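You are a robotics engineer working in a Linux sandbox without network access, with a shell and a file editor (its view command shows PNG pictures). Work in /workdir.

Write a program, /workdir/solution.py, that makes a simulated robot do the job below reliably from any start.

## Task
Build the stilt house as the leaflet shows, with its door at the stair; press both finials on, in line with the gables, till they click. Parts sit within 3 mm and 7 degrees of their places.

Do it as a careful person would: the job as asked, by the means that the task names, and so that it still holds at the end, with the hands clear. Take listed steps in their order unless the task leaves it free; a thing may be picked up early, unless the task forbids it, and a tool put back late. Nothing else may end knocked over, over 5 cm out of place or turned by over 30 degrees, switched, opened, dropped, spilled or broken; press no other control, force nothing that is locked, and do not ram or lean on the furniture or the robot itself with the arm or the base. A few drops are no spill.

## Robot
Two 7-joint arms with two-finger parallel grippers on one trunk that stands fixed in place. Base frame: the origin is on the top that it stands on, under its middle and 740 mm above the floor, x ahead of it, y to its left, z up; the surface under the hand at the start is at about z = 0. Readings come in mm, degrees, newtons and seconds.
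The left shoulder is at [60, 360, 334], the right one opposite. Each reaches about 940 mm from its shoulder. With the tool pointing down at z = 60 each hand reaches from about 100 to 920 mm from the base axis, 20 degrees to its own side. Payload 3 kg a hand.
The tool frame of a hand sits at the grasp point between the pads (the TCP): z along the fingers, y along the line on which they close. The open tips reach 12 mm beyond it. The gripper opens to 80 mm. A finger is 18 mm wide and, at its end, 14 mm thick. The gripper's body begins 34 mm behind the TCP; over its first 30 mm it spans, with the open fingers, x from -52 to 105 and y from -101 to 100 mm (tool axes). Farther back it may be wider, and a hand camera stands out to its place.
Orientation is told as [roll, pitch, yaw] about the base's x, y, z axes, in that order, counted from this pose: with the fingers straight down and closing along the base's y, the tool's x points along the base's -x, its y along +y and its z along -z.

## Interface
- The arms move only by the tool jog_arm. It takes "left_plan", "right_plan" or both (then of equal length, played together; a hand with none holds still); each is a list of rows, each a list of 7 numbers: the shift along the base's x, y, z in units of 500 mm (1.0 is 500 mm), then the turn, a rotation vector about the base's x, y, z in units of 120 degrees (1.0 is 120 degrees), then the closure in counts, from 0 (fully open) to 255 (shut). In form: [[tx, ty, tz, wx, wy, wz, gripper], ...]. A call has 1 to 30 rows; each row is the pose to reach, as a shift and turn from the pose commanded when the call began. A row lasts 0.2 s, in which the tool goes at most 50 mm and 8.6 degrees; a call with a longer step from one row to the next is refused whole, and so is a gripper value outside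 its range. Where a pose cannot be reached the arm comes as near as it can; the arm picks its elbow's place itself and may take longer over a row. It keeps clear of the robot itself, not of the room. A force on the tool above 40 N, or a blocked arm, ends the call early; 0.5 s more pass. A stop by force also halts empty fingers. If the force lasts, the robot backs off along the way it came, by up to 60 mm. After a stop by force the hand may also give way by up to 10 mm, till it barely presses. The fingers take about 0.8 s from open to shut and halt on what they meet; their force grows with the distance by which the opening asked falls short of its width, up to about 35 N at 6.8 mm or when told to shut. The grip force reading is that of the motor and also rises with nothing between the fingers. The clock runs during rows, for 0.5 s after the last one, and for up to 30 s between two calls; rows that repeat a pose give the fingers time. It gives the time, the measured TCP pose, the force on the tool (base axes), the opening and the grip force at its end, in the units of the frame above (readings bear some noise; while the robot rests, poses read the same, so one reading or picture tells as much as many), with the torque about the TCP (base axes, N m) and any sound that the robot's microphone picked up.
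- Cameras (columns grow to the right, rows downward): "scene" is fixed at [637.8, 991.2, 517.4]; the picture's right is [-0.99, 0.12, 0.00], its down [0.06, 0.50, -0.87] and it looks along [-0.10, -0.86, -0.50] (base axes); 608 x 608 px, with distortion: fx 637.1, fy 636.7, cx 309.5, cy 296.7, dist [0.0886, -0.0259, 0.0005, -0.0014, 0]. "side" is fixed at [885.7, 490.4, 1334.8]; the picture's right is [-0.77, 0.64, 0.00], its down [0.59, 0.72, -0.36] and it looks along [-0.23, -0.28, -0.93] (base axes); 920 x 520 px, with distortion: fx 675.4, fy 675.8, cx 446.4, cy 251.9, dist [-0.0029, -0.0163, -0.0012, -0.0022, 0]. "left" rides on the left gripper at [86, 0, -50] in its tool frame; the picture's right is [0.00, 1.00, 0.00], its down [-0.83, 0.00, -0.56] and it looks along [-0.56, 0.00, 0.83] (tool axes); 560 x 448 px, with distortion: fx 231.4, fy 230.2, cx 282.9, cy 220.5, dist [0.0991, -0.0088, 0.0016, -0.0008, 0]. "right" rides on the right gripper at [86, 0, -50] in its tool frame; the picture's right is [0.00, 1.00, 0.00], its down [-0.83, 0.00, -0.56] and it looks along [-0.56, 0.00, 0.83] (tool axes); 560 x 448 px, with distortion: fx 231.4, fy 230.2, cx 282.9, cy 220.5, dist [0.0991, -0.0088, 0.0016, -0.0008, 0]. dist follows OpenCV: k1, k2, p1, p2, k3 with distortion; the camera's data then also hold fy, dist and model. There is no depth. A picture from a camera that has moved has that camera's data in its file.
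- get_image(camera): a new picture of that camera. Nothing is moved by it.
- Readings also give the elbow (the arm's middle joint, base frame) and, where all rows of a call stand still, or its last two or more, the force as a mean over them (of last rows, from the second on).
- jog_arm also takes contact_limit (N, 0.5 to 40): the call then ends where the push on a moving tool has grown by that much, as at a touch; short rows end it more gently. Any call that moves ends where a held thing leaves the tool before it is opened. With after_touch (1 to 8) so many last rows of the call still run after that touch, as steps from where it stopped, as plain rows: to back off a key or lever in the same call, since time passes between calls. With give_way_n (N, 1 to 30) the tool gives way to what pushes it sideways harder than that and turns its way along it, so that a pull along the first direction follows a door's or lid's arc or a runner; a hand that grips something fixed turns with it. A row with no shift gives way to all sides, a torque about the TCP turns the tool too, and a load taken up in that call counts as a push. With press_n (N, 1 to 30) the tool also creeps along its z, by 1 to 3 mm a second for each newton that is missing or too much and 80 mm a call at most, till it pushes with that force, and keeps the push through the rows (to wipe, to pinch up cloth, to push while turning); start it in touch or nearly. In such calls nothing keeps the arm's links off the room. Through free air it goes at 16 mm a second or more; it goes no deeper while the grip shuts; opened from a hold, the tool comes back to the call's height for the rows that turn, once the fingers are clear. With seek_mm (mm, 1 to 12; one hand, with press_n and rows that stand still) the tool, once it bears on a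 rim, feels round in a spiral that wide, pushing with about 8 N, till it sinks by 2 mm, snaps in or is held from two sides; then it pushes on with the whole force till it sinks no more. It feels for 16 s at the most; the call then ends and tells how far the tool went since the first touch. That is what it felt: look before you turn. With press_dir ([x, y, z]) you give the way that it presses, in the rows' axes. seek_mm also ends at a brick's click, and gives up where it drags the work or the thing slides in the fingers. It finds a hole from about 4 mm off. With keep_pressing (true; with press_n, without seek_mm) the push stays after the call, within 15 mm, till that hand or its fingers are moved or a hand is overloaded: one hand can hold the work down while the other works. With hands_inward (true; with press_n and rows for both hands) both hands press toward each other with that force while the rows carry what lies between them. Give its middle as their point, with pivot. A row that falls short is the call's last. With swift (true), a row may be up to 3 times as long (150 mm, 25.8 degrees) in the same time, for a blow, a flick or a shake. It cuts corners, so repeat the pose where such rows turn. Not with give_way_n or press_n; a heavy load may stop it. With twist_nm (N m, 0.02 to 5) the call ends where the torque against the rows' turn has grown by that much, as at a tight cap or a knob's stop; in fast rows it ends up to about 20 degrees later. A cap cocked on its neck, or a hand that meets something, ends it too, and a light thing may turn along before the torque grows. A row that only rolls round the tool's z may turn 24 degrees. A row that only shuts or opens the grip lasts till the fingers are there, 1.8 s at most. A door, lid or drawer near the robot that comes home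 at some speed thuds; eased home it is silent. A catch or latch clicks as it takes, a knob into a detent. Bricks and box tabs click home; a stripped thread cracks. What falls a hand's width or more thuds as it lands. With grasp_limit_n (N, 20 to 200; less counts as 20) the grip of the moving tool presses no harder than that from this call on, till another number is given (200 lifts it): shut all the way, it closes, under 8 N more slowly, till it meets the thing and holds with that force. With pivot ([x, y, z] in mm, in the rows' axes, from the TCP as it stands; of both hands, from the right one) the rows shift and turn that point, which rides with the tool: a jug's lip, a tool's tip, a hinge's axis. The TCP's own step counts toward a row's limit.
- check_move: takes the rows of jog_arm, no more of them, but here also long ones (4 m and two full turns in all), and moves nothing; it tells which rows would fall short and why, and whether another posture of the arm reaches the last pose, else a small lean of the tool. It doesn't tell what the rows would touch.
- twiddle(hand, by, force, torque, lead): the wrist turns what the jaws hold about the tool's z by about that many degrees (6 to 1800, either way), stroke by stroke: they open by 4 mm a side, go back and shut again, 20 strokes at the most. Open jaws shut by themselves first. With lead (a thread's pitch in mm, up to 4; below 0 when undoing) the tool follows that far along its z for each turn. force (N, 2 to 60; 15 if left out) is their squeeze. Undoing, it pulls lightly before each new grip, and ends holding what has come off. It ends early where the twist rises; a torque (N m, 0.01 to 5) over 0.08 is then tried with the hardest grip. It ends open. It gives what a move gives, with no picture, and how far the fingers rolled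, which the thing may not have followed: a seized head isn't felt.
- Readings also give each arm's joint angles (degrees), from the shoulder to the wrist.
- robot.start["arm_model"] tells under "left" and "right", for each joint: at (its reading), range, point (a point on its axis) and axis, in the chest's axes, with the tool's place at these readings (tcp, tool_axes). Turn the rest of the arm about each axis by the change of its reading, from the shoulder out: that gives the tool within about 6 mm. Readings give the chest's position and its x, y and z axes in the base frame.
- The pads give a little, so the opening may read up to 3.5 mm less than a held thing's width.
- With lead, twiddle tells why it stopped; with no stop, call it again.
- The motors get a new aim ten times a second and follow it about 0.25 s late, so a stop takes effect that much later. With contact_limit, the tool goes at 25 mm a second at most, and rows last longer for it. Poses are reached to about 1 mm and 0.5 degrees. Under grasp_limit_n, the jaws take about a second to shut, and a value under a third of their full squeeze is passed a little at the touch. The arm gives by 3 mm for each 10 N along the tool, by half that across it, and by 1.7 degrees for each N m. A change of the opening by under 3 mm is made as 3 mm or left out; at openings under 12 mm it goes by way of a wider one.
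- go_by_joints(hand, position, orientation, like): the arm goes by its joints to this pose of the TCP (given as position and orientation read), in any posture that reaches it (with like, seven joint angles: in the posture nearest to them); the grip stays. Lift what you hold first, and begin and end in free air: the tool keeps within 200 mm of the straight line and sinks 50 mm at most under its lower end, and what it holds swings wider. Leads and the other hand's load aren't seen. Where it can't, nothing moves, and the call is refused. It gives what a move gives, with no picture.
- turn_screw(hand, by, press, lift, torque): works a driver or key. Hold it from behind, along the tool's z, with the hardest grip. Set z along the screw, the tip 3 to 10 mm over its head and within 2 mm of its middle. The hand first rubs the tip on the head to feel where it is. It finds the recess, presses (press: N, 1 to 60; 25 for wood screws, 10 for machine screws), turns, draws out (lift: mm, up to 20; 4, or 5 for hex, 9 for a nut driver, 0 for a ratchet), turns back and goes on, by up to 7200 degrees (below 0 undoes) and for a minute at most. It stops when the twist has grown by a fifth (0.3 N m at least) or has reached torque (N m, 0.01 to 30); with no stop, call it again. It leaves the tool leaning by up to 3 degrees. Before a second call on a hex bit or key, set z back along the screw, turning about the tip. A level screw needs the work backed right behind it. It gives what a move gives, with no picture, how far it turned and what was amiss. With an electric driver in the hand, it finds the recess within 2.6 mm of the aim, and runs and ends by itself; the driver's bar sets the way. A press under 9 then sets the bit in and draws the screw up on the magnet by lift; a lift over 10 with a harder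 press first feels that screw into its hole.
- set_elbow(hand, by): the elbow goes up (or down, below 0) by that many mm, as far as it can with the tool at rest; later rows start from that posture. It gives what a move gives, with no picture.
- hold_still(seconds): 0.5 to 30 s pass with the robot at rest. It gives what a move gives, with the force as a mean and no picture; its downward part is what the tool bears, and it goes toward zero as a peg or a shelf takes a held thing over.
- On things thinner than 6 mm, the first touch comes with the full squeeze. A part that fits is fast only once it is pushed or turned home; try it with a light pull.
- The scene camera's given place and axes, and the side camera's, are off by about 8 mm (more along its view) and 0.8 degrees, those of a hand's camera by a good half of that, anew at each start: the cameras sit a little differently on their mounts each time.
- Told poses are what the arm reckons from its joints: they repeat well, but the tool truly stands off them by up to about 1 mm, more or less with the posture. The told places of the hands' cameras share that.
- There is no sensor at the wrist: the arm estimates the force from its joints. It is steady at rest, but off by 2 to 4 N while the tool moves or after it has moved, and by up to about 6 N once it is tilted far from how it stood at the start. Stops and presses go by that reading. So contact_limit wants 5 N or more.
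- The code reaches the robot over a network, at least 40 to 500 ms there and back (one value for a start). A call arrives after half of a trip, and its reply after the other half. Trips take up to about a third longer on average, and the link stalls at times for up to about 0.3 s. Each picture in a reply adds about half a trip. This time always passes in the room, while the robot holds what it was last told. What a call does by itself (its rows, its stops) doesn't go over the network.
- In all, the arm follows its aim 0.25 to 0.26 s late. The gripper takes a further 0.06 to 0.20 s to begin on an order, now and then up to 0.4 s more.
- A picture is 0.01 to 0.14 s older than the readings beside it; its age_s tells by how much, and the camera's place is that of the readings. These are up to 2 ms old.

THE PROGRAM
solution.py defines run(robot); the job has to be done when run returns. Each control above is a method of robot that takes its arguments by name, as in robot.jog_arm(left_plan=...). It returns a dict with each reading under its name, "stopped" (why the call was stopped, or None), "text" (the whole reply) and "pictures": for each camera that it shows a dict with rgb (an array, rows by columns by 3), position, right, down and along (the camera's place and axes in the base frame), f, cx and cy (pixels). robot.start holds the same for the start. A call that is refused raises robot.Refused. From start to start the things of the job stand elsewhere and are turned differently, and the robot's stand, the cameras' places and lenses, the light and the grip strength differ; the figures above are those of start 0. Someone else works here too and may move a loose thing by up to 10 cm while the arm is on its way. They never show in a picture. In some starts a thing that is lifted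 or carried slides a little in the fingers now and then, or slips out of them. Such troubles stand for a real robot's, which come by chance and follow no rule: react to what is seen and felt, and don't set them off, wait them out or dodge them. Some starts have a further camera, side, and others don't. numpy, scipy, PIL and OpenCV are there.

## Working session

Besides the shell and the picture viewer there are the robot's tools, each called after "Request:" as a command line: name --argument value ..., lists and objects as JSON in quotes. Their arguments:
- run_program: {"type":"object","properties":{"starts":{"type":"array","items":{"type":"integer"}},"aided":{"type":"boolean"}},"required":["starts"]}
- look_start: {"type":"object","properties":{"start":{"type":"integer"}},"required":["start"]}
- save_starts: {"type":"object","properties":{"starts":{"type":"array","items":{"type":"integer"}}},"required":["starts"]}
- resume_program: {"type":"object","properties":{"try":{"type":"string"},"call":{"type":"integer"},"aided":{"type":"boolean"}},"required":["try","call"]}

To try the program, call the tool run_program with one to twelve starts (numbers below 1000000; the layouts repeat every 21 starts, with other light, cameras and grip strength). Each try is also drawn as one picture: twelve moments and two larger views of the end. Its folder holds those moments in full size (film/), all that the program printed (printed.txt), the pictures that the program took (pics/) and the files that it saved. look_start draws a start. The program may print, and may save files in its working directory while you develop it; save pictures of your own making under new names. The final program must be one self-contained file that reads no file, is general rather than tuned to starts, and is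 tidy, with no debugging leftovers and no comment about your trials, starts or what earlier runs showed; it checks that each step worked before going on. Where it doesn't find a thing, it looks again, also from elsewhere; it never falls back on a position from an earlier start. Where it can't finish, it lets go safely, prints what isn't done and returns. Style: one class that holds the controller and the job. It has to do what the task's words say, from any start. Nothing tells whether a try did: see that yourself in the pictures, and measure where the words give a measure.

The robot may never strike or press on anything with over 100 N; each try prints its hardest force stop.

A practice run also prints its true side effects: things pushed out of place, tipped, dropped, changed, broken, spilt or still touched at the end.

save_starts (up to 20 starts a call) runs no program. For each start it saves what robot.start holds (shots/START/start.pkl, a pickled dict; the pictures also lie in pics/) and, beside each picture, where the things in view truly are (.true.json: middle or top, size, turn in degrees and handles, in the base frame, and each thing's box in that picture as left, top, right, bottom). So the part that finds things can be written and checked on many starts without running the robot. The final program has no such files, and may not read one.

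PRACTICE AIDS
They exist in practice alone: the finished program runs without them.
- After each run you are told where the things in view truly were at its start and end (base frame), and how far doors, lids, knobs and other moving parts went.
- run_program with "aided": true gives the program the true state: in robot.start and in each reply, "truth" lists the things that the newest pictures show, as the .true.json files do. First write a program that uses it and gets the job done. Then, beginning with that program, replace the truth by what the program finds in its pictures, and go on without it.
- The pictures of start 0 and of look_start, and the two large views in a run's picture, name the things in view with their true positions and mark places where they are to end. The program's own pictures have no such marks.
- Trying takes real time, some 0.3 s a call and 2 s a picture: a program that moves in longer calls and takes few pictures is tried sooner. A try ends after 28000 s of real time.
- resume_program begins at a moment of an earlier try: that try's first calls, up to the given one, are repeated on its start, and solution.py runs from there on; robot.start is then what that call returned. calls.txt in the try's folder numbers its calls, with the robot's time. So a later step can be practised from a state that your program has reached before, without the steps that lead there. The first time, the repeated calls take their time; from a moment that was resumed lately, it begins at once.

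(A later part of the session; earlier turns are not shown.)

```bash
cd /workdir && cat dev/harness.py dev/logs.py dev/rp.py dev/sn.py; cat runs/020_start10/log.txt | cut -c1-200 | head -60; ls runs/020_start10 | head -30
```

```text
# ================= dev harness =================
import pickle, time, os, sys, traceback
np.set_printoptions(precision=1, suppress=True, linewidth=200)
_print = print; _log = []
def print(*a, loud=False, **k):
    if not _log: _log.append(open('log.txt', 'w'))
    _print(*a, file=_log[0], flush=True, **k)
    if loud or str(a[0]).startswith(('Trying', 'Not done', 'FAIL', 'END', 'MISHAPS')): _print(*a, **k)
class Rec:
    fuse = None
    def jog_arm(s, **kw):
        """test only: lets a load go after it has been carried some way"""
        key = s.fuse and s.fuse[0] + '_plan'
        if key in kw and kw[key][0][6] == 255 and len(kw) == 1:
            rows = np.array(kw[key]); way = np.cumsum(norm(np.diff(rows[:, :3] * 500, axis=0, prepend=np.zeros((1, 3))), axis=1))
            if way[-1] < s.fuse[1]: s.fuse[1] -= way[-1]
            else:
                k = int(np.argmax(way >= s.fuse[1])); rows = kw[key][:k + 2]; c = max(0, int(255 * (1 - (s.fuse[2] + 14) / 80))); s.fuse = None
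                rows = [r[:6] + [c if i >= k else 255] for i, r in enumerate(rows)]; jog = s.__getattr__('jog_arm')
                jog(**{key: rows + rows[-1:] * 3}); rep = jog(**{key: [[0] * 6 + [255]]})
                print('DROP injected at call', s.n, np.round(rep[key[:-4] + 'position']))
                return dict(rep, stopped='the held thing left the tool')
        return s.__getattr__('jog_arm')(**kw)
    def __init__(s, robot): s.r = robot; s.start = robot.start; s.n = 0; s.f = open('replay.pkl', 'wb'); s.last = None; s.dump('start', {}, robot.start); s.Refused = robot.Refused; s.clock = 0
    def dump(s, name, kw, rep):
        rep = dict(rep); rep['pictures'] = {k: dict(p, rgb=cv2.imencode('.png', p['rgb'])[1]) for k, p in (rep.get('pictures') or {}).items()}
        pickle.dump((name, kw, rep), s.f); s.f.flush()
    def __getattr__(s, name):
        def call(**kw):
            rep = getattr(s.r, name)(**kw); s.n += 1; s.dump(name, kw, rep); s.last = rep; s.clock = rep.get('clock', s.clock)
            if name != 'get_image':
                extra = [l for l in rep['text'].split('\n') if 'sound' in l or 'heard' in l or 'out of reach' in l]
                if rep.get('stopped') or extra: print(f'   [{s.n}] {name} stopped={str(rep.get("stopped"))[:150]}', *[e[:150] for e in extra])
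            return rep
        return call
B = StiltHouseBuilder
def wrap(name, after=None, before=None):
    if not hasattr(B, name): return
    f = getattr(B, name)
    def g(s, *a, **k):
        c = before(s, *a, **k) if before else None
        r = f(s, *a, **k)
        if after: after(s, r, c, *a, **k)
        return r
    setattr(B, name, g)
def dd(s, a, b): return '%s %s' % s.difference(a, b)
def _merit(s, r, c, *a, **k): s.m = r
wrap('merit', _merit)
exec(open('/workdir/dev/logs.py').read())
def plain(t): return dict(vars(t), shape=None, seat=getattr(t.seat, 'number', t.seat))
def index(s, t): return ([i for i, x in enumerate(s.things) if x is t] + [t and plain(t)])[0]
def state(s, full=False):
    arms = {h: dict(vars(a), view=None, load=index(s, a.load), sightings=a.sightings[:10] if full else []) for h, a in s.arms.items()}
    return dict(things=[plain(t) for t in s.things], missing=[plain(t) for t in s.missing], table=s.table, arms=arms, start={k: v for k, v in s.start0.items() if k != 'pictures'} if full else None)
def checkpoint(s, tag): pickle.dump(state(s, True), open(f'cp_{tag}.pkl', 'wb'))
def snapshot(s, tag, views, subjects):
    if not isinstance(s.robot, Rec): return
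    st = state(s); st['views'] = [dict(vars(v), arm=v.arm.name, image=None, maps=None, tints=None, relief=None) for v in views]; st['subjects'] = [index(s, t) for t in subjects]; st['call'] = s.robot.n
    pickle.dump(('snap', tag, st), s.robot.f)
def _look(s, r, c, *a): r.call = s.robot.n
wrap('look', _look)
def caller():
    f = sys._getframe()
    while f.f_code.co_name in ('caller', '<lambda>', 'g', '<genexpr>', '<listcomp>'): f = f.f_back
    return f.f_code.co_name
wrap('merit', lambda s, r, c, t, views: caller() != 'find' and snapshot(s, caller(), views, [t]))
wrap('fit', before=lambda s, views, groups, *a, **k: caller() != 'find' and snapshot(s, 'pre ' + caller(), views, groups[0][0] if groups else []))
def restore(robot, path):
    st = pickle.load(open(path, 'rb')); live = robot.start; robot.start = st['start']; s = B(robot); s.start0 = st['start']
    for h, a in s.arms.items(): vars(a).update(st['arms'][h])
    s.things = [Record(**dict({'astray': False, **t}, shape=s.shapes[t['kind']])) for t in st['things']]; s.board = s.of_kind('board')[0]; s.table = st.get('table'); s.missing = [Record(**dict(t, shape=s.shapes[t['kind']])) for t in st.get('missing', [])]
    for a in s.arms.values(): a.load = s.things[a.load] if isinstance(a.load, int) else None
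    s.note_readings(robot.hold_still(seconds=0.5))
    for a in s.arms.values(): s.look(a)
    return s
_seats = B.make_seats
def seats(s):
    L = _seats(s)
    for k, x in enumerate(L): x.number = k
    for t in s.things:
        if isinstance(t.seat, int): t.seat = L[t.seat]
    return L[:globals().get('LIMIT', 99)]
B.make_seats = seats
def run(robot):
    robot = Rec(robot) if 'replaying' not in vars(type(robot)) else robot; t0 = time.time()
    if globals().get('RESUME'):
        s = restore(robot, RESUME); s.take_stock = lambda: None
    else:
        s = B(robot); s.start0 = robot.start
    globals()['S'] = s
    try: (globals().get('MAIN') or B.run)(s)
    except Exception as e: print('FAIL', e if type(e) is RuntimeError else traceback.format_exc()[-900:])
    checkpoint(s, robot.n)
    print(f'END clock {robot.clock:.0f} cpu {time.process_time():.0f} real {time.time() - t0:.0f} calls {robot.n}')
    print('MISHAPS', [(x.kind, x.mishaps) for x in s.seats if x.mishaps], 'OPEN', [x.kind for x in s.open_seats()])
def _fill(s, seat, *a, **k): checkpoint(s, f'{s.robot.n}'); print(f'== {seat.kind} {seat.number} @call {s.robot.n} t={s.robot.clock:.0f}')
wrap('work_on', before=_fill)
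def _find(s, r, c, kind, views, rests, near=None, level=True):
    print(f'{kind[:6]} {r[1]:.2f}', r[0] and s.middle(r[0]).round().astype(int), end='; ') if not near else print(f'   find level={level} {r[1]:.2f}', r[0] and (s.middle(r[0]).round(), r[0].pose[:3, 2].round(2).tolist()))
wrap('find', _find)
wrap('take_stock', lambda s, r, c: print('\neyes', *[dd(s, np.eye(4), a.eye) for a in s.arms.values()]))
wrap('search_about', lambda s, r, *a, **k: setattr(s, 'm', r))
wrap('approach', before=lambda s, r: print(' plan', f'{r.arm.name} c{r.cost:.0f} w{r.grasp.width} lean {s.lean(r.pick.low.tool,(0,0,-1)):.0f}/{s.lean(r.place.low.tool,(0,0,-1)):.0f} open {r.pick.low.opening:.0f}/{r.place.low.opening:.0f}'))
wrap('confirm', lambda s, r, c, t, *a: print(f' [{s.robot.n}] confirm m{s.m:.2f}', dd(s, c, t.pose)), lambda s, t, *a: t.pose)
def _load(s, r, c, arm, views, base=None):
    m = s.m; s.merit(arm.load, views); print(f' [{s.robot.n}] load m{m:.2f}/{s.m:.2f}', dd(s, c[0], arm.grasp), 'base', base and dd(s, c[1], base.pose), 'vis', [int(s.visible_edges(v, arm.load, s.things)[3].sum()) for v in views])
wrap('measure_load', _load, lambda s, arm, views, base=None: (arm.grasp, base and base.pose))
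wrap('lower', lambda s, r, c, arm, goal, *a: print(f' lower {r:.1f} F', arm.force, 'off', s.difference(goal, arm.tool @ arm.grasp)[0]))
wrap('put_down', lambda s, r, c, plan: print(' put down', plan.pose[:3, 3]))
wrap('check_seat', lambda s, r, c, arm, t: print(f' [{s.robot.n}] seat m{s.m:.2f}', dd(s, t.seat.base.pose @ t.seat.pose @ min(t.shape.twins, key=lambda w: abs(s.twist(t.seat.base.pose @ t.seat.pose @ w, t.pose))), t.pose)))
wrap('jog', lambda s, r, c, arm, poses, **k: 'press_n' in k and print(f' press {k["press_n"]} F', arm.force, (arm.tool - c)[:3, 3], arm.opening, s.clicked), lambda s, arm, *a, **k: arm.tool)
def _miss(s, t): print(f' [{s.robot.n}] MISS {t.kind} by {sys._getframe(2).f_code.co_name} m{getattr(s, "m", 0):.2f} at', s.middle(t), 'held' if s.holder(t) else '')
wrap('miss', before=_miss)
wrap('find_missing', before=lambda s: s.missing and checkpoint(s, f'{s.robot.n}'))
wrap('best_place', lambda s, r, c, t, views, d: print(f'  [{s.robot.n}] best place {t.kind} m{r[1]:.2f} views {len(views)}', s.middle(r[0]), r[0].pose[:3, 2].round(2).tolist()))
wrap('inspect', before=lambda s: print(f'== inspect @call {s.robot.n} t={s.robot.clock:.0f}'))
wrap('check_things', before=lambda s, things, views: print('  check', *[f'{t.kind[:4]} {s.merit(t, views):.2f}/{sum(s.visible_edges(v, t, s.things)[3].sum() for v in views):.0f}' for t in things]))

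def _arm_drop(s, r, c, t, plan):
    if not isinstance(s.robot, Rec): return
    if not hasattr(s, 'dice'): s.dice = np.random.default_rng(int(abs(s.start0['left_position'][0]) * 10) + globals().get('SEED', 0)); s.dropped = []
    s.robot.fuse = None
    if plan.grasp.width != 4 and s.dice.random() < globals().get('DROPS', {}).get(t.kind, 0) and len(s.dropped) < globals().get('MOST', 99) and (t.kind not in s.dropped or globals().get('AGAIN')):
        s.dropped.append(t.kind); s.robot.fuse = [plan.arm.name, s.dice.uniform(30, 300), plan.grasp.width]
wrap('grip', _arm_drop)
wrap('measure_roof', lambda s, r, c, *a: print('  roof slip', s.of_kind('roof')[0].seat and s.roof_slip()))
wrap('jog', lambda s, r, c, arm, poses, **k: 'seek_mm' in k and print('  SEEK', (arm.tool - c)[:3, 3], s.robot.last['text'][:260].replace('\n', ' | ')), lambda s, arm, *a, **k: arm.tool)
wrap('hand_over', before=lambda s, p: print(f' [{s.robot.n}] hand over {p.first.arm.name} w{p.first.grasp.width:.0f} > w{p.second.grasp.width:.0f}'))
"""offline access to recorded tries"""
from off import *
def records(run):
    run=glob.glob(f'/workdir/runs/{run}*')[0] if not run.startswith('/') else run
    f=open(run+'/replay.pkl','rb'); R=[]; SN=[]
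    while True:
        try: r=pickle.load(f)
        except Exception: break
        (SN if r[0]=='snap' else R).append(r)
    return run,R,SN
def decode(rep):
    rep=dict(rep); rep['pictures']={k:dict(p,rgb=cv2.imdecode(p['rgb'],1)) for k,p in rep['pictures'].items()}; return rep
def from_state(st,start):
    b=B(NS(start=start))
    b.things=[NS(**dict(t,shape=b.shapes[t['kind']])) for t in st['things']]; b.board=([t for t in b.things if t.kind=='board']+[None])[0]
    for h,a in b.arms.items():
        vars(a).update(st['arms'][h])
        if isinstance(a.load,int): a.load=b.things[a.load]
    return b
def views_between(b,R,lo,hi):
    V={}
    for n in range(lo,hi+1):
        name,kw,rep=R[n]
        if name=='get_image': V[n]=b.make_view(b.arms[kw['camera']],decode(rep)['pictures'][kw['camera']])
        elif 'left_position' in rep: b.note_readings(rep)
    return V
def snap(R,sn):
    """sn: a snap record -> builder, views, subject things"""
    _,tag,st=sn; b=from_state(st,st.get('start') or START(R)); V=[]
    for d in st['views']:
        pic=decode(R[d['call']][2])['pictures'][d['arm']]
        V.append(NS(**dict(d,arm=b.arms[d['arm']],maps=None,image=cv2.GaussianBlur(pic['rgb'].astype(np.float32),(0,0),0.5))))
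    return b,V,[b.things[i] if isinstance(i,int) else NS(**dict(i,shape=b.shapes[i['kind']])) for i in st['subjects']]
def START(R):
    return R[0][2] if 'arm_model' in R[0][2] else pickle.load(open('/workdir/shots/0/start.pkl','rb'))
"""sn.py run:call[:tag] ..: draws the last snapshot at these calls"""
from rp import *
def show(specs,out='/workdir/v/a.png',size=300,pad=20,cols=4):
    ims=[]; L=[]; cache={}
    for spec in specs:
        name,call,*tag=spec.split(':')
        if name not in cache: cache[name]=records(name)
        run,R,SN=cache[name]
        c=[s for s in SN if s[2]['call']==int(call) and not s[1].startswith('pre') and (not tag or s[1]==tag[0])]
        b,V,T=snap(R,c[-1]); b.things=b.without(b.things,T)+T
        for v in V[:3]:
            for d in (0,1): ims.append(draw(b,v,T,crop=T,size=size,pad=pad,dots=d)); L.append(f'{spec[-10:]} {b.merit(T[0],[v]):.2f}' if d else '')
    mosaic(ims,out,cols=cols,labels=L)
if __name__=='__main__': show(sys.argv[1:])
board 0.51 [501  82   9]; leafle 0.44 [229  62 132]; window 0.62 [ 508 -110   37]; door w 0.60 [ 563 -110   37]; gable 0.74 [ 453 -110   58]; gable 0.72 [ 398 -110   59]; stilt 0.64 [ 495 -246   42]; 
eyes [ 3.4  0.1 -3.5] [ 0.1 -0.1 -0.5] [ 0.9 -4.7 -8.6] [0.3 0.  0.3]
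== stilt 0 @call 35 t=70
 plan right c19 w12 lean 0/0 open 32/28
 [40] confirm m0.79 [0.1 0.7 0.1] [-0.   0.  -2.2]
 [49] load m0.74/0.74 [-0.4 -0.9 -0.3] [ 0.1 -0.7 -0.2] base [ 0.  -0.   0.1] [ 0.1 -0.   0. ] vis [152, 86]
 [52] load m0.68/0.71 [ 1.3  0.2 -0. ] [-0.1  1.   0.4] base [-0.  0.  0.] [ 0. -0.  0.] vis [152, 84]
 lower -0.0 F [-2.2 -2.2  3.1] off [ 0.  -0.3 -0. ]
 [58] seat m0.72 [-0.1 -0.   0.6] [-0.  -0.2  0.2]
== stilt 1 @call 58 t=105
 plan right c22 w12 lean 0/0 open 32/28
 [63] confirm m0.82 [ 0.8 -0.2  0.2] [ 0.  -0.  -0.3]
 [71] load m0.70/0.70 [-0.4  0.2 -5.6] [0.  5.1 0.3] base [-0.1  0.  -0.1] [-0.  0.  0.] vis [139, 78]
 [74] load m0.66/0.67 [ 0.8  0.2 -0.2] [-0.1  0.7  0. ] base [-0.1  0.1  0. ] [0. 0. 0.] vis [137, 70]
   [76] jog_arm stopped=stopped in row 6 (right hand): the force on the tool changed by as much as was asked; the commanded pose now lies on the row's line, as far along as t
 lower 10.9 F [-1.3 -1.2  1.8] off [ 0.1  0.1 10.9]
 [79] load m0.68/0.69 [ 0.  -0.   0.1] [ 0.1  0.2 -0.1] base [-0.1  0.  -0.1] [-0. -0.  0.] vis [137, 73]
 lower 0.7 F [-2.8 -1.5  3.8] off [0.  0.2 0.7]
 [85] seat m0.69 [-0.5  0.3  0.5] [-0.  0. -0.]
== stilt 2 @call 85 t=144
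 plan right c15 w12 lean 0/0 open 32/28
 [90] confirm m0.80 [-0.   0.5  0.1] [-0.   0.   3.1]
 [97] load m0.69/0.71 [-0.8  0.1 -0.6] [-0.4 -0.7 -0.4] base [-0.1  0.   0. ] [ 0.  -0.   0.1] vis [151, 83]
 [100] load m0.68/0.70 [ 1.1  0.1 -0.1] [-0.1  0.7 -0.1] base [-0.1  0.   0.1] [ 0.  -0.   0.1] vis [152, 81]
 lower 0.4 F [-2.4 -3.9  4.2] off [ 0.  -0.2  0.4]
 [106] seat m0.72 [-0.  -0.5  0.6] [-0.1 -0.1 -0.2]
== stilt 3 @call 106 t=175
 plan right c13 w12 lean 0/0 open 32/28
 [109] confirm m0.76 [0.4 0.9 0.2] [-0.  0.  4.]
 [116] load m0.58/0.63 [ 0.3  0.1 -1.1] [-0.3 -0.   0. ] base [-0.1 -0.1  0.1] [-0.  0.  0.] vis [152, 66]
 [119] load m0.67/0.68 [ 0.1 -0.1  0.6] [ 0.1 -0.1 -0.1] base [0.1 0.  0.1] [ 0.  -0.  -0.1] vis [152, 63]
 lower 0.2 F [-2.2 -2.1  3.5] off [0.1 0.3 0.2]
 [125] seat m0.69 [ 0.1 -0.7  0.5] [-0.2 -0.  -0.1]
== floor 4 @call 125 t=202
 plan left c1 w6 lean 0/0 open 26/22
 [131] confirm m0.84 [ 0.6 -0.2  1. ] [-0.  0.  0.]
 [138] load m0.73/0.73 [0.4 0.2 0.3] [ 0.1  0.1 -0.1] base [-0.  -0.   0.1] [ 0.  -0.1 -0. ] vis [352, 353]
 [141] load m0.73/0.77 [ 0.1 -0.2  0.1] [ 0.1  0.1 -0. ] base [ 0. -0.  0.] [0. 0. 0.] vis [345, 361]
 lower 0.2 F [1.6 1.3 3.9] off [0.2 0.1 0.2]
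 [147] seat m0.79 [ 0.2  0.2 -0.1] [-0.   0.1  0.1]
== window wall 5 @call 147 t=232
 plan right c33 w5 lean 10/10 open 25/21
 [153] confirm m0.58 [0.3 0.  0.3] [ 0.   0.  -0.1]
 [160] load m0.79/0.81 [ 0.1 -0.1  0. ] [0.8 0.3 0.1] base [ 0.  -0.   0.2] [-0.  -0.1 -0. ] vis [116, 429]
 [163] load m0.75/0.77 [-0.1 -0.1 -0. ] [ 0.2 -0.1 -0. ] base [0. 0. 0.] [ 0. -0. -0.] vis [106, 421]
 lower -0.2 F [-0.3 -1.1  0.7] off [ 0.7 -0.2 -0.2]
 [169] seat m0.72 [ 0.4 -0.4  0.1] [-0.7 -0.   0.1]
== door wall 6 @call 169 t=265
 plan left c27 w5 lean 0/0 open 25/21
 [177] confirm m0.42 [-0.3 -0.3  0.1] [-0. -0. -0.]
 [186] load m0.66/0.79 [ 0.1  0.3 -0.1] [ 0.  -0.5 -0.1] base [-0.   0.  -0.1] [0.  0.  0.1] vis [90, 435]
 [189] load m0.52/0.78 [-0.4  0.2 -0.4] [-0.1 -0.2 -0.1] base [ 0.  -0.1  0. ] [-0.  0.  0.] vis [90, 418]
 lower -0.3 F [-0.7  0.2  1.7] off [ 0.4  0.4 -0.1]
 [195] seat m0.73 [ 0.4 -0.1 -0.2] [-0.1 -0.1  0.1]
== gable 7 @call 195 t=304
 plan right c18 w5 lean 0/0 open 25/21
 [201] confirm m0.55 [ 0.2 -0.1  0.1] [0. 0. 0.]
 [208] load m0.44/0.55 [ 0.5  0.3 -0.8] [-0.  -0.3 -0.2] base [ 0.3 -0.   0. ] [ 0. -0. -0.] vis [108, 212]
 [211] load m0.51/0.57 [-0.1 -0.   0.9] [-0.   0.3  0. ] base [-0.   0.  -0.1] [ 0.  0. -0.] vis [107, 208]
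 lower -0.1 F [-0.9 -1.6  2.5] off [ 0.5  0.2 -0.1]
calls.txt
cp_106.pkl
cp_125.pkl
cp_147.pkl
cp_169.pkl
cp_195.pkl
cp_217.pkl
cp_238.pkl
cp_262.pkl
cp_286.pkl
cp_310.pkl
cp_346.pkl
cp_35.pkl
cp_365.pkl
cp_387.pkl
cp_400.pkl
cp_419.pkl
cp_450.pkl
cp_58.pkl
cp_85.pkl
film
film.png
log.txt
pics
printed.txt
replay.pkl
solution.py
```

```bash
cd /workdir && sed -n 60,200p runs/020_start10/log.txt | cut -c1-160; python dev/sn.py 020_start10:153 020_start10:177 020_start10:195
```

```text
 lower -0.1 F [-0.9 -1.6  2.5] off [ 0.5  0.2 -0.1]
 [217] seat m0.58 [0.2 0.3 0.4] [ 0.2 -0.4  0.1]
== gable 8 @call 217 t=334
 plan right c20 w5 lean 0/0 open 25/21
 [222] confirm m0.53 [0.1 0.1 0. ] [-0.  -0.   0.2]
 [229] load m0.74/0.80 [ 0.5  0.4 -0.6] [-0.  -0.1  0.3] base [ 0.1 -0.   0.1] [-0.  -0.1  0. ] vis [107, 238]
 [232] load m0.65/0.81 [0.1 0.2 0.2] [-0.1  0.4 -0.4] base [ 0.1 -0.  -0.1] [ 0.1 -0.   0. ] vis [110, 232]
 lower -0.2 F [-0.9 -0.6  3.2] off [ 0.1 -0.1 -0.2]
 [238] seat m0.83 [0.  0.2 0.1] [-0.   0.4  0. ]
== jar 9 @call 238 t=362
 plan left c52 w29 lean 20/20 open 49/45
 [243] confirm m0.61 [ 1.3  0.  -0.5] [ 0.  0. -0.]
 [253] load m0.49/0.49 [ 0.6  0.  -0.8] [-0.2 -0.1  0. ] base [-0.1 -0.  -0.3] [-0.1 -0.  -0.1] vis [201, 52]
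 [256] load m0.42/0.42 [ 0.5 -0.3 -0.3] [-0.  -0.4  0. ] base [-0.  -0.1 -0. ] [-0.1 -0.1  0. ] vis [197, 64]
 lower -0.1 F [0.3 0.2 3.4] off [ 0.1 -0.6 -0.1]
 [262] seat m0.68 [-0.3  0.2 -0.5] [-0.2 -0.7  0. ]
== stair 10 @call 262 t=402
 plan left c95 w32 lean 20/20 open 52/38
 [267] confirm m0.56 [-0.2 -0.4  0.1] [ 0.  -0.  -0.4]
 [277] load m0.71/0.71 [ 0.4 -0.1 -0.2] [ 0.1  0.2 -0.2] base [ 0.1  0.1 -0.1] [-0.   0.  -0.1] vis [228, 27]
 [280] load m0.50/0.52 [-0.9  0.2 -0.1] [-0.1 -0.4 -0.1] base [ 0.  0. -0.] [-0.  -0.  -0.1] vis [0, 137]
   [282] jog_arm stopped=stopped in row 6 (left hand): the force on the tool changed by as much as was asked; the commanded pose now lies on the row's line, as 
 lower 0.2 F [-0.5 -1.5  1.2] off [ 0.  -0.5  0.2]
 [286] seat m0.68 [-0.2  0.3  0.2] [0.3 0.3 0.2]
== roof 11 @call 286 t=444
 plan left c2 w16 lean 0/0 open 36/32
 [292] confirm m0.71 [0.1 0.2 0.1] [ 0.1  0.1 -0.1]
 [301] load m0.68/0.73 [-0.   0.1 -0.6] [-0.   0.1  0.3] base [-0.   0.2 -0.1] [-0.  0.  0.] vis [436, 300]
 [304] load m0.66/0.73 [0.1 0.  0.1] [-0.  0.  0.] base [ 0.   0.2 -0.1] [-0.   0.  -0.1] vis [436, 274]
 lower 0.5 F [ 0.4 -0.1  2.2] off [ 0.5 -0.   0.5]
 [310] seat m0.80 [ 0.5  0.1 -0. ] [-0.2  0.1 -0.2]
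== finial 12 @call 310 t=479
 plan left c14 w16 lean 10/10 open 36/32
 [314] confirm m0.76 [0.5 0.9 0.1] [-0.  -0.  -0.3]
 [320] load m0.61/0.61 [-0.8  0.1  0. ] [-0.  -0.7 -0.2] base None vis [219]
 lower 1.7 F [-0.9 -0.8  8.7] off [0.7 0.2 1.7]
 put down [557.1 390.    8. ]
 plan left c97 w16 lean 20/70 open 36/32
 [328] confirm m0.76 [ 0.4  0.4 -0.4] [ 0.  -0.  -0.1]
 [337] load m0.68/0.72 [ 0.3 -0.  -0.7] [ 0.  -0.1 -0.2] base [-0.3  0.  -0.2] [ 0.1 -0.1  0. ] vis [193, 88]
 [340] load m0.72/0.73 [-0.2 -0.  -0.1] [ 0.1 -0.1 -0.2] base [-0.  0. -0.] [ 0. -0.  0.] vis [193, 81]
 lower -0.7 F [ 1.  -0.1  4.3] off [ 0.9  0.1 -0.7]
  roof slip [ 0.3 -0.  -0. ]
 [346] seat m0.70 [ 0.1 -0.1  1.9] [-0.  -0.3 19.7]
== finial 12 @call 346 t=531
 plan left c3 w4 lean 0/0 open 24/20
  roof slip [ 0.3 -0.  -0. ]
 [353] seat m0.72 [ 0.1 -0.1  1.7] [ 0.2 -0.1 19.5]
 press 8 F [0.9 0.4 8.1] [ 0.1  0.  -0.2] 3.8 False
 press 12 F [ 0.1  0.3 12.9] [ 0.  -0.1 -0.3] 3.8 False
 press 16 F [ 1.1 -0.1 15.2] [ 0.1  0.3 -0.2] 3.8 False
   [361] jog_arm stopped=None heard: snap
 press 20 F [ 0.3 -0.4 19.3] [ 0.1 -0.4 -1.1] 3.8 True
  roof slip [ 0.1 -0.  -0. ]
 [365] seat m0.72 [0.1 0.3 0.3] [ 0.6 -0.1  0. ]
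== finial 13 @call 365 t=565
 plan left c372 w19.3 lean 50/50 open 33/35
 [371] confirm m0.78 [0.1 0.7 0.1] [ 0.  -0.   0.3]
 [377] load m0.15/0.10 [0.1 0.  0.3] [-0.   0.5  0. ] base None vis [101]
 lower 1.6 F [0.8 0.5 7.7] off [0.3 0.4 1.7]
 put down [525.2 398.6   8. ]
 plan left c91 w16 lean 40/50 open 36/32
 [387] MISS finial by lose m0.20 at [534.  391.1   8. ] 
Trying again: the finial is not where it was.
   find level=True 0.71 (array([536., 396.,   8.]), [1.0, -0.09, 0.0])
  [394] best place finial m0.71 views 3 [535.6 396.1   7.8] [1.0, -0.09, 0.0]
  [400] best place finial m0.72 views 5 [535.9 396.2   7.9] [1.0, -0.09, 0.01]
  check
== finial 13 @call 400 t=626
 plan left c89 w16 lean 39/50 open 36/32
 [403] confirm m0.85 [ 0.5 -0.1  0.1] [-0.  -0.   0.2]
 [410] load m0.58/0.70 [0.3 0.8 1. ] [ 0.3  1.1 -0.1] base [ 0.3 -0.3 -0. ] [-0.1 -0.1  0.2] vis [159, 75]
 [413] load m0.65/0.69 [ 0.1  0.1 -0.3] [-0.1 -0.1  0.3] base [0.2 0.  0.1] [ 0.1  0.  -0. ] vis [159, 79]
 lower -0.7 F [2.3 0.1 1.6] off [ 0.3 -0.1 -0.7]
  roof slip [ 1.  -0.1 -0. ]
 [419] seat m0.65 [ 0.3 -0.7  1.5] [ -0.3   0.2 -59.1]
== finial 13 @call 419 t=652
 plan left c5 w4 lean 0/0 open 24/20
  roof slip [ 1.3 -0.1 -0. ]
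 [424] seat m0.69 [-0.  -0.5  1.6] [ -0.2   0.1 -58.6]
 press 8 F [0.1 0.3 8.3] [ 1.  -0.3 -0.6] 3.8 False
 press 12 F [ 1.2 -0.9 12.2] [-0.7 -0.5 -0.2] 3.8 False
 press 16 F [ 0.  -0.5 16.2] [ 0.1  0.4 -0.2] 3.8 False
   [432] jog_arm stopped=None heard: snap
 press 20 F [ 1.6 -0.5 21.2] [ 0.1  0.9 -1.1] 3.8 True
  roof slip [-0.1  0.   0. ]
 [436] seat m0.72 [-0.1 -0.2 -0.5] [ 1.  -0.2 -0.6]
== inspect @call 436 t=678
  check boar 0.68/841 wind 0.00/1 door 0.05/30 gabl 0.51/187 gabl 0.39/184 stil 0.21/13 stil 0.13/5 stil 0.08/6 stil 0.24/13 roof 0.67/935 floo 0.48/396 jar 0.4
END clock 706 cpu 89 real 813 calls 450
MISHAPS [('finial', 1)] OPEN []
```

View /workdir/v/a.png

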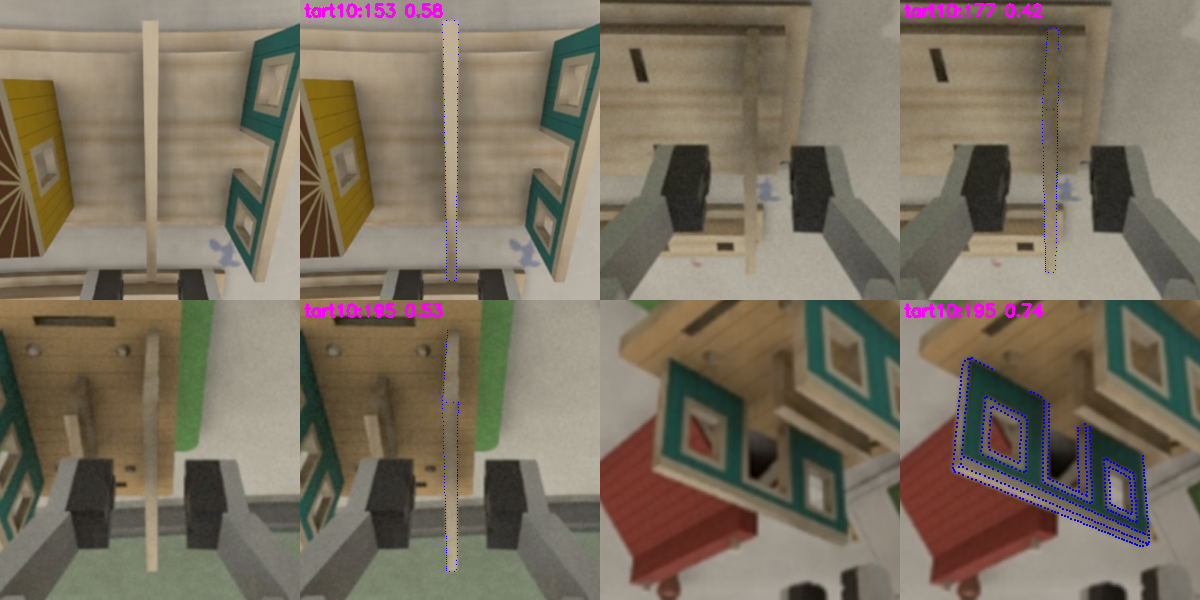

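```bash
cd /workdir && ls runs/020_start10/film runs/020_start10/pics | head -40; cat runs/020_start10/printed.txt | tail -20 | cut -c1-400; python - <<'E'
import pickle,numpy as np
np.set_printoptions(precision=1,suppress=True)
st=pickle.load(open('runs/020_start10/cp_450.pkl','rb'))
for t in st['things']: print(t['kind'],t['pose'][:3,3],round(np.degrees(np.arctan2(t['pose'][1,0],t['pose'][0,0])),1),t['seat'])
E
```

```text
runs/020_start10/film:
00_0s.png
01_42s.png
02_70s.png
03_108s.png
04_138s.png
05_177s.png
06_219s.png
07_273s.png
08_345s.png
09_484s.png
10_602s.png
11_706s.png

runs/020_start10/pics:
000_left.json
000_left.png
000_right.json
000_right.png
000_scene.json
000_scene.png
000_side.json
000_side.png
002_right.json
002_right.png
005_right.json
005_right.png
007_right.json
007_right.png
009_left.json
009_left.png
012_left.json
012_left.png
014_left.json
014_left.png
018_left.json
018_left.png
021_left.json
021_left.png
025_left.json
Trying again: the finial is not where it was.
END clock 706 cpu 89 real 813 calls 450
MISHAPS [('finial', 1)] OPEN []
leaflet [228.7  62.2   0. ] 3.9 None
window wall [503.7  68.5  74.2] 174.7 5
door wall [510.4 139.3  73.7] 174.8 6
gable [566.6  98.9  74. ] 84.7 7
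gable [448.1 109.8  73.8] 84.7 8
wall rack [ 479.9 -110.3    0.2] -179.9 None
stilt [552.2 120.7   5.9] -95.7 1
stilt [460.7  86.7   6.3] 174.3 2
stilt [548.3  78.1   6.3] 84.4 3
stilt [465.2 129.1   6.4] 84.5 0
stilt rack [ 470.7 -245.8    0.2] -179.9 None
roof [507.2 103.8 106.3] 174.6 11
floor [507.3 104.3  65.8] 174.6 4
stair [498.6  28.2  13. ] -5.7 10
board [504.3  81.   -0.4] -5.8 None
jar [544.5  14.8  12.6] 54.4 9
finial [563.6  99.3 188.3] 174.5 12
finial [450.6 109.1 187.9] -6.0 13
```

View /workdir/runs/020_start10/film.png

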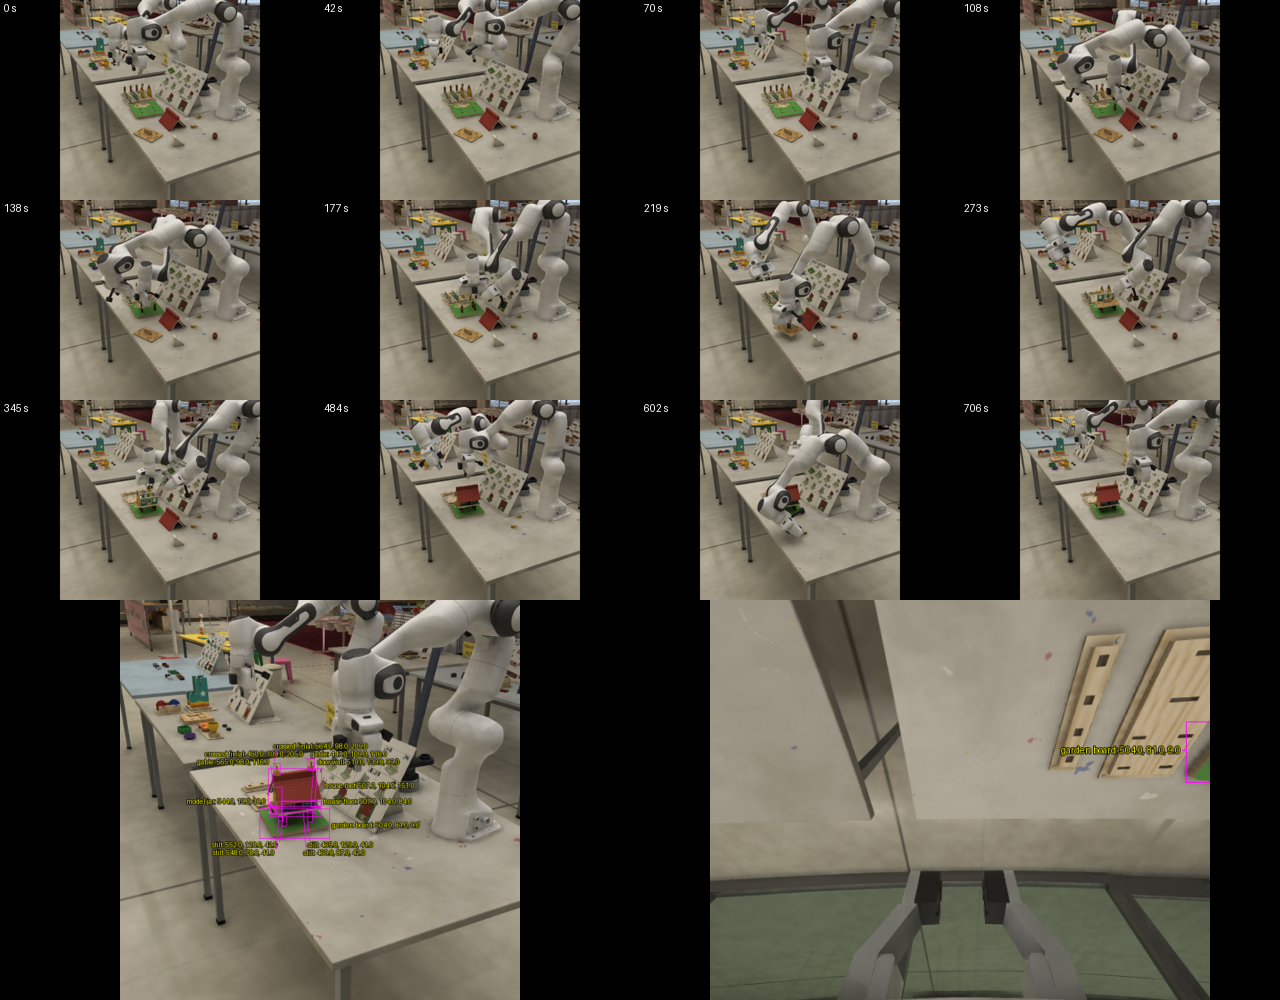

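```bash
cd /workdir && grep -n -A32 "== gable 7" runs/020_start19/log.txt | head -50 | cut -c1-200; echo ......; grep -n -A40 "== jar 9" runs/020_start11/log.txt | head -60 | cut -c1-200
```

```text
59:== gable 7 @call 207 t=330
60- plan left c12 w5 lean 0/0 open 25/21
61- [211] confirm m0.47 [-0.1 -0.3  0.1] [ 0. -0.  0.]
62- [220] load m0.25/0.25 [-0.3 -0.1  0.2] [-0.1  0.1  0.5] base [-0.3 -0.2 -0. ] [ 0.  0. -0.] vis [105, 204]
63- [223] load m0.23/0.23 [ 0.1 -0.2  0.9] [0.1 0.2 0.1] base [-0.1 -0.   0.1] [ 0.  -0.  -0.1] vis [106, 205]
64-   [225] jog_arm stopped=stopped in row 8 (left hand): the force on the tool changed by as much as was asked; the commanded pose now lies on the row's line, as far along as th
65- lower 2.7 F [-1.6 -0.8  1.9] off [ 0.4 -0.4  2.7]
66- [229] MISS gable by lose m0.20 at [389.1 146.6 116.8] 
67-Trying again: the gable is not seen in its seat.
68-   find level=True 0.18 (array([329.,  52.,  58.]), [0.0, 0.0, 1.0])
69-   find level=False 0.00 None
70-  [237] best place gable m0.18 views 3 [329.3  52.4  58.2] [0.0, 0.0, 1.0]
71-   find level=True 0.24 (array([356., -49.,  58.]), [0.0, 0.0, 1.0])
72-   find level=False 0.00 None
73-  [244] best place gable m0.24 views 6 [356.2 -48.9  58.5] [0.0, 0.0, 1.0]
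74-   find level=True 0.00 None
75-   find level=False 0.30 (array([-169.,  613.,   11.]), [0.78, -0.63, -0.08])
76-  [252] best place gable m0.30 views 9 [-168.7  612.9   11.4] [0.78, -0.63, -0.08]
77-   find level=True 0.00 None
78-   find level=False 0.00 None
79-  [254] best place gable m0.00 views 3 [-168.7  612.9   11.4] [0.78, -0.63, -0.08]
80-Not done, since the gable is not found again. Not in place: gable, gable, jar, stair, roof, finial, finial.
81-END clock 425 cpu 63 real 478 calls 256
82-MISHAPS [('gable', 1)] OPEN ['gable', 'gable', 'jar', 'stair', 'roof', 'finial', 'finial']
......
69:== jar 9 @call 245 t=364
70- plan left c34 w29 lean 20/20 open 49/45
71- [251] confirm m0.61 [0.5 0.  0.2] [-0.  0. -0.]
72- [261] load m0.34/0.34 [0.2 0.1 0.6] [-0.   1.7 -0. ] base [-0.2 -0.1  0. ] [ 0.  -0.2  0. ] vis [139, 50]
73- [264] load m0.41/0.40 [-0.1 -0.  -1. ] [-0.1 -0.7  0. ] base [-0.  0. -0.] [ 0. -0. -0.] vis [148, 69]
74- lower 0.3 F [0.3 0.1 2.5] off [0.1 0.1 0.3]
75- [270] seat m0.68 [0.5 0.1 0.2] [ 0.8 -0.3  0. ]
76-== stair 10 @call 270 t=407
77- plan left c28 w32 lean 20/20 open 52/48
78- [275] confirm m0.66 [ 0.3 -0.4  0.4] [ 0.  0. -0.]
79- [281] load m0.60/0.60 [0.1 0.1 0.2] [ 0.1 -0.3  0. ] base None vis [309]
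80-   [283] jog_arm stopped=stopped in row 7 (left hand): the force on the tool changed by as much as was asked; the commanded pose now lies on the row's line, as far along as th
81- lower 2.6 F [ 0.2 -1.8  1.7] off [0.3 0.2 2.5]
82- put down [630. 390.   0.]
83- plan left c60 w32 lean 20/20 open 52/38
84- [291] confirm m0.67 [-0.7 -0.6  0.3] [ 0.  -0.  -0.3]
85- [300] load m0.50/0.53 [ 9.4 -0.8  3.6] [-0.1  6.1 -0.5] base [-0.1  0.1 -0.1] [-0.  -0.  -0.2] vis [225, 15]
86- [303] load m0.41/0.39 [-0.8 -0.1  0.3] [-0.  -0.1  0.1] base [0.1 0.1 0.2] [-0.1 -0.  -0.1] vis [154, 141]
87-   [305] jog_arm stopped=stopped in row 4 (left hand): the force on the tool changed by as much as was asked; the commanded pose now lies on the row's line, as far along as th
88- lower 9.0 F [ 1.1 -0.6 -1.1] off [ 0.8 -0.4  9. ]
89- [308] load m0.56/0.55 [13.9 -0.1 19.8] [-0.3 10.5 -0.9] base [ 0.1 -0.1  0. ] [-0. -0.  0.] vis [105, 123]
90- lower -1.1 F [ 1.5 -0.2 -0.9] off [-0.2 -0.7 -1.1]
91- [314] MISS stair by lose m0.31 at [480.   25.3  41.9] 
92-Trying again: the stair is not seen in its seat.
93-   find level=True 0.36 (array([481.,  -9.,  42.]), [-0.02, 0.03, 1.0])
94-   find level=False 0.33 (array([478., -11.,  35.]), [-0.1, 0.15, 0.98])
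95-  [321] best place stair m0.36 views 3 [480.8  -8.5  41.9] [-0.02, 0.03, 1.0]
96-   find level=True 0.38 (array([478.,   2.,  42.]), [-0.03, 0.03, 1.0])
97-   find level=False 0.38 (array([478.,  -2.,  51.]), [-0.03, 0.17, 0.99])
98-  [328] best place stair m0.52 views 5 [477.8  -9.2  35.9] [-0.01, -0.0, 1.0]
99-  check boar 0.63/1202 wind 0.63/1225 door 0.45/1704 gabl 0.54/1005 gabl 0.63/960 stil 0.44/36 stil 0.40/50 stil 0.20/37 stil 0.43/50 floo 0.58/1277 jar 0.54/519
100-== stair 10 @call 328 t=503
101- plan right c88 w32 lean 30/30 open 46/38
102- [333] confirm m0.50 [-0.  -1.5  0.1] [-0.   0.  -0.3]
103- [340] load m0.33/0.27 [ 0.5 -0.2 -0.3] [0.4 0.1 0.5] base [-0.   0.1  0. ] [ 0. -0. -0.] vis [261, 92]
104-   [341] jog_arm stopped=None heard: thud
105- [343] load m0.17/0.10 [0.4 0.2 0.3] [-0.   0.1  0.1] base [ 0.1  0.1 -0.1] [-0.   0.  -0.1] vis [270, 67]
106- lower 0.8 F [-1.2 -2.5  1. ] off [ 1.3 -0.3  0.8]
107- [349] MISS stair by lose m0.06 at [481.   25.4  42.6] 
108-Trying again: the stair is not seen in its seat.
109-   find level=True 0.25 (array([527., -37.,  28.]), [0.0, 0.0, 1.0])
```

```bash
cd /workdir && python dev/sn.py 020_start19:211 020_start19:220 020_start19:223 020_start19:229; sed -n 30,58p runs/020_start19/log.txt | cut -c1-170
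```

```text
== stilt 3 @call 117 t=202
 plan right c26 w12 lean 0/0 open 32/28
 [122] confirm m0.78 [0.  0.6 0.1] [-0.   0.   4.6]
 [130] load m0.71/0.74 [-0.2  1.  -0.5] [-0.  -0.9 -0.1] base [-0.1 -0.1  0.1] [ 0.  -0.   0.1] vis [127, 71]
 [133] load m0.71/0.76 [ 0.1  0.  -0.3] [ 0.  -0.1 -0.1] base [-0.  -0.1  0. ] [-0. -0.  0.] vis [127, 68]
   [135] jog_arm stopped=stopped in row 10 (right hand): the force on the tool changed by as much as was asked; the commanded pose now lies on the row's line, as far alon
 lower 0.4 F [-0.2  0.2  0.5] off [ 0.3 -0.2  0.3]
 [139] seat m0.78 [ 0.3 -0.4  0.5] [ 0.  -0.1 -0.7]
== floor 4 @call 139 t=234
 plan left c2 w6 lean 0/0 open 26/22
 [145] confirm m0.86 [-0.1 -0.3  0.6] [-0.  0. -0.]
 [152] load m0.73/0.76 [ 0.4  0.7 -0.2] [ 0.5  0.  -0.7] base [-0.   0.   0.1] [ 0. -0.  0.] vis [361, 358]
 [155] load m0.79/0.79 [-0.  -0.7  0. ] [0.  0.  0.4] base [-0. -0.  0.] [0. 0. 0.] vis [367, 360]
 lower -0.2 F [-0.2 -0.5  1.3] off [ 0.1 -0.1 -0.2]
 [161] seat m0.83 [-0.1 -0.1  0.2] [ 0.   0.1 -0.1]
== window wall 5 @call 161 t=264
 plan left c26 w5 lean 10/10 open 25/21
 [165] confirm m0.48 [-0.1 -0.1  0.2] [-0.   0.  -0.2]
 [175] load m0.54/0.78 [ 0.9  0.7 -0.4] [-0.6  0.4  0.1] base [ 0.   0.  -0.1] [ 0. -0. -0.] vis [118, 415]
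 [178] load m0.58/0.80 [ 0.2 -0.1 -0.1] [ 0.5  0.1 -0.4] base [ 0. -0.  0.] [-0.1 -0.   0. ] vis [125, 394]
 lower -0.1 F [-0.7  0.1  3.4] off [-0.2  0.1 -0.1]
 [184] seat m0.84 [ 1.2  0.3 -0.1] [ 0.2 -0.1  0. ]
== door wall 6 @call 184 t=296
 plan left c20 w5 lean 0/0 open 25/21
 [190] confirm m0.45 [ 0.  -0.1  0.1] [-0.  0. -0.]
 [198] load m0.48/0.82 [ 2.6 -0.6 19.9] [ 0.2  2.7 -0.1] base [ 0.3 -0.2  0. ] [0.1 0.  0. ] vis [101, 497]
 [201] load m0.39/0.84 [0.1 0.  0.1] [ 0.2  0.1 -0.1] base [-0. -0.  0.] [0. 0. 0.] vis [99, 475]
 lower -0.2 F [-0.8 -1.1  3.9] off [-0.2 -0.1 -0.1]
 [207] seat m0.79 [ 0.8  0.5 -0.3] [ 0.5 -0.1 -0. ]
```

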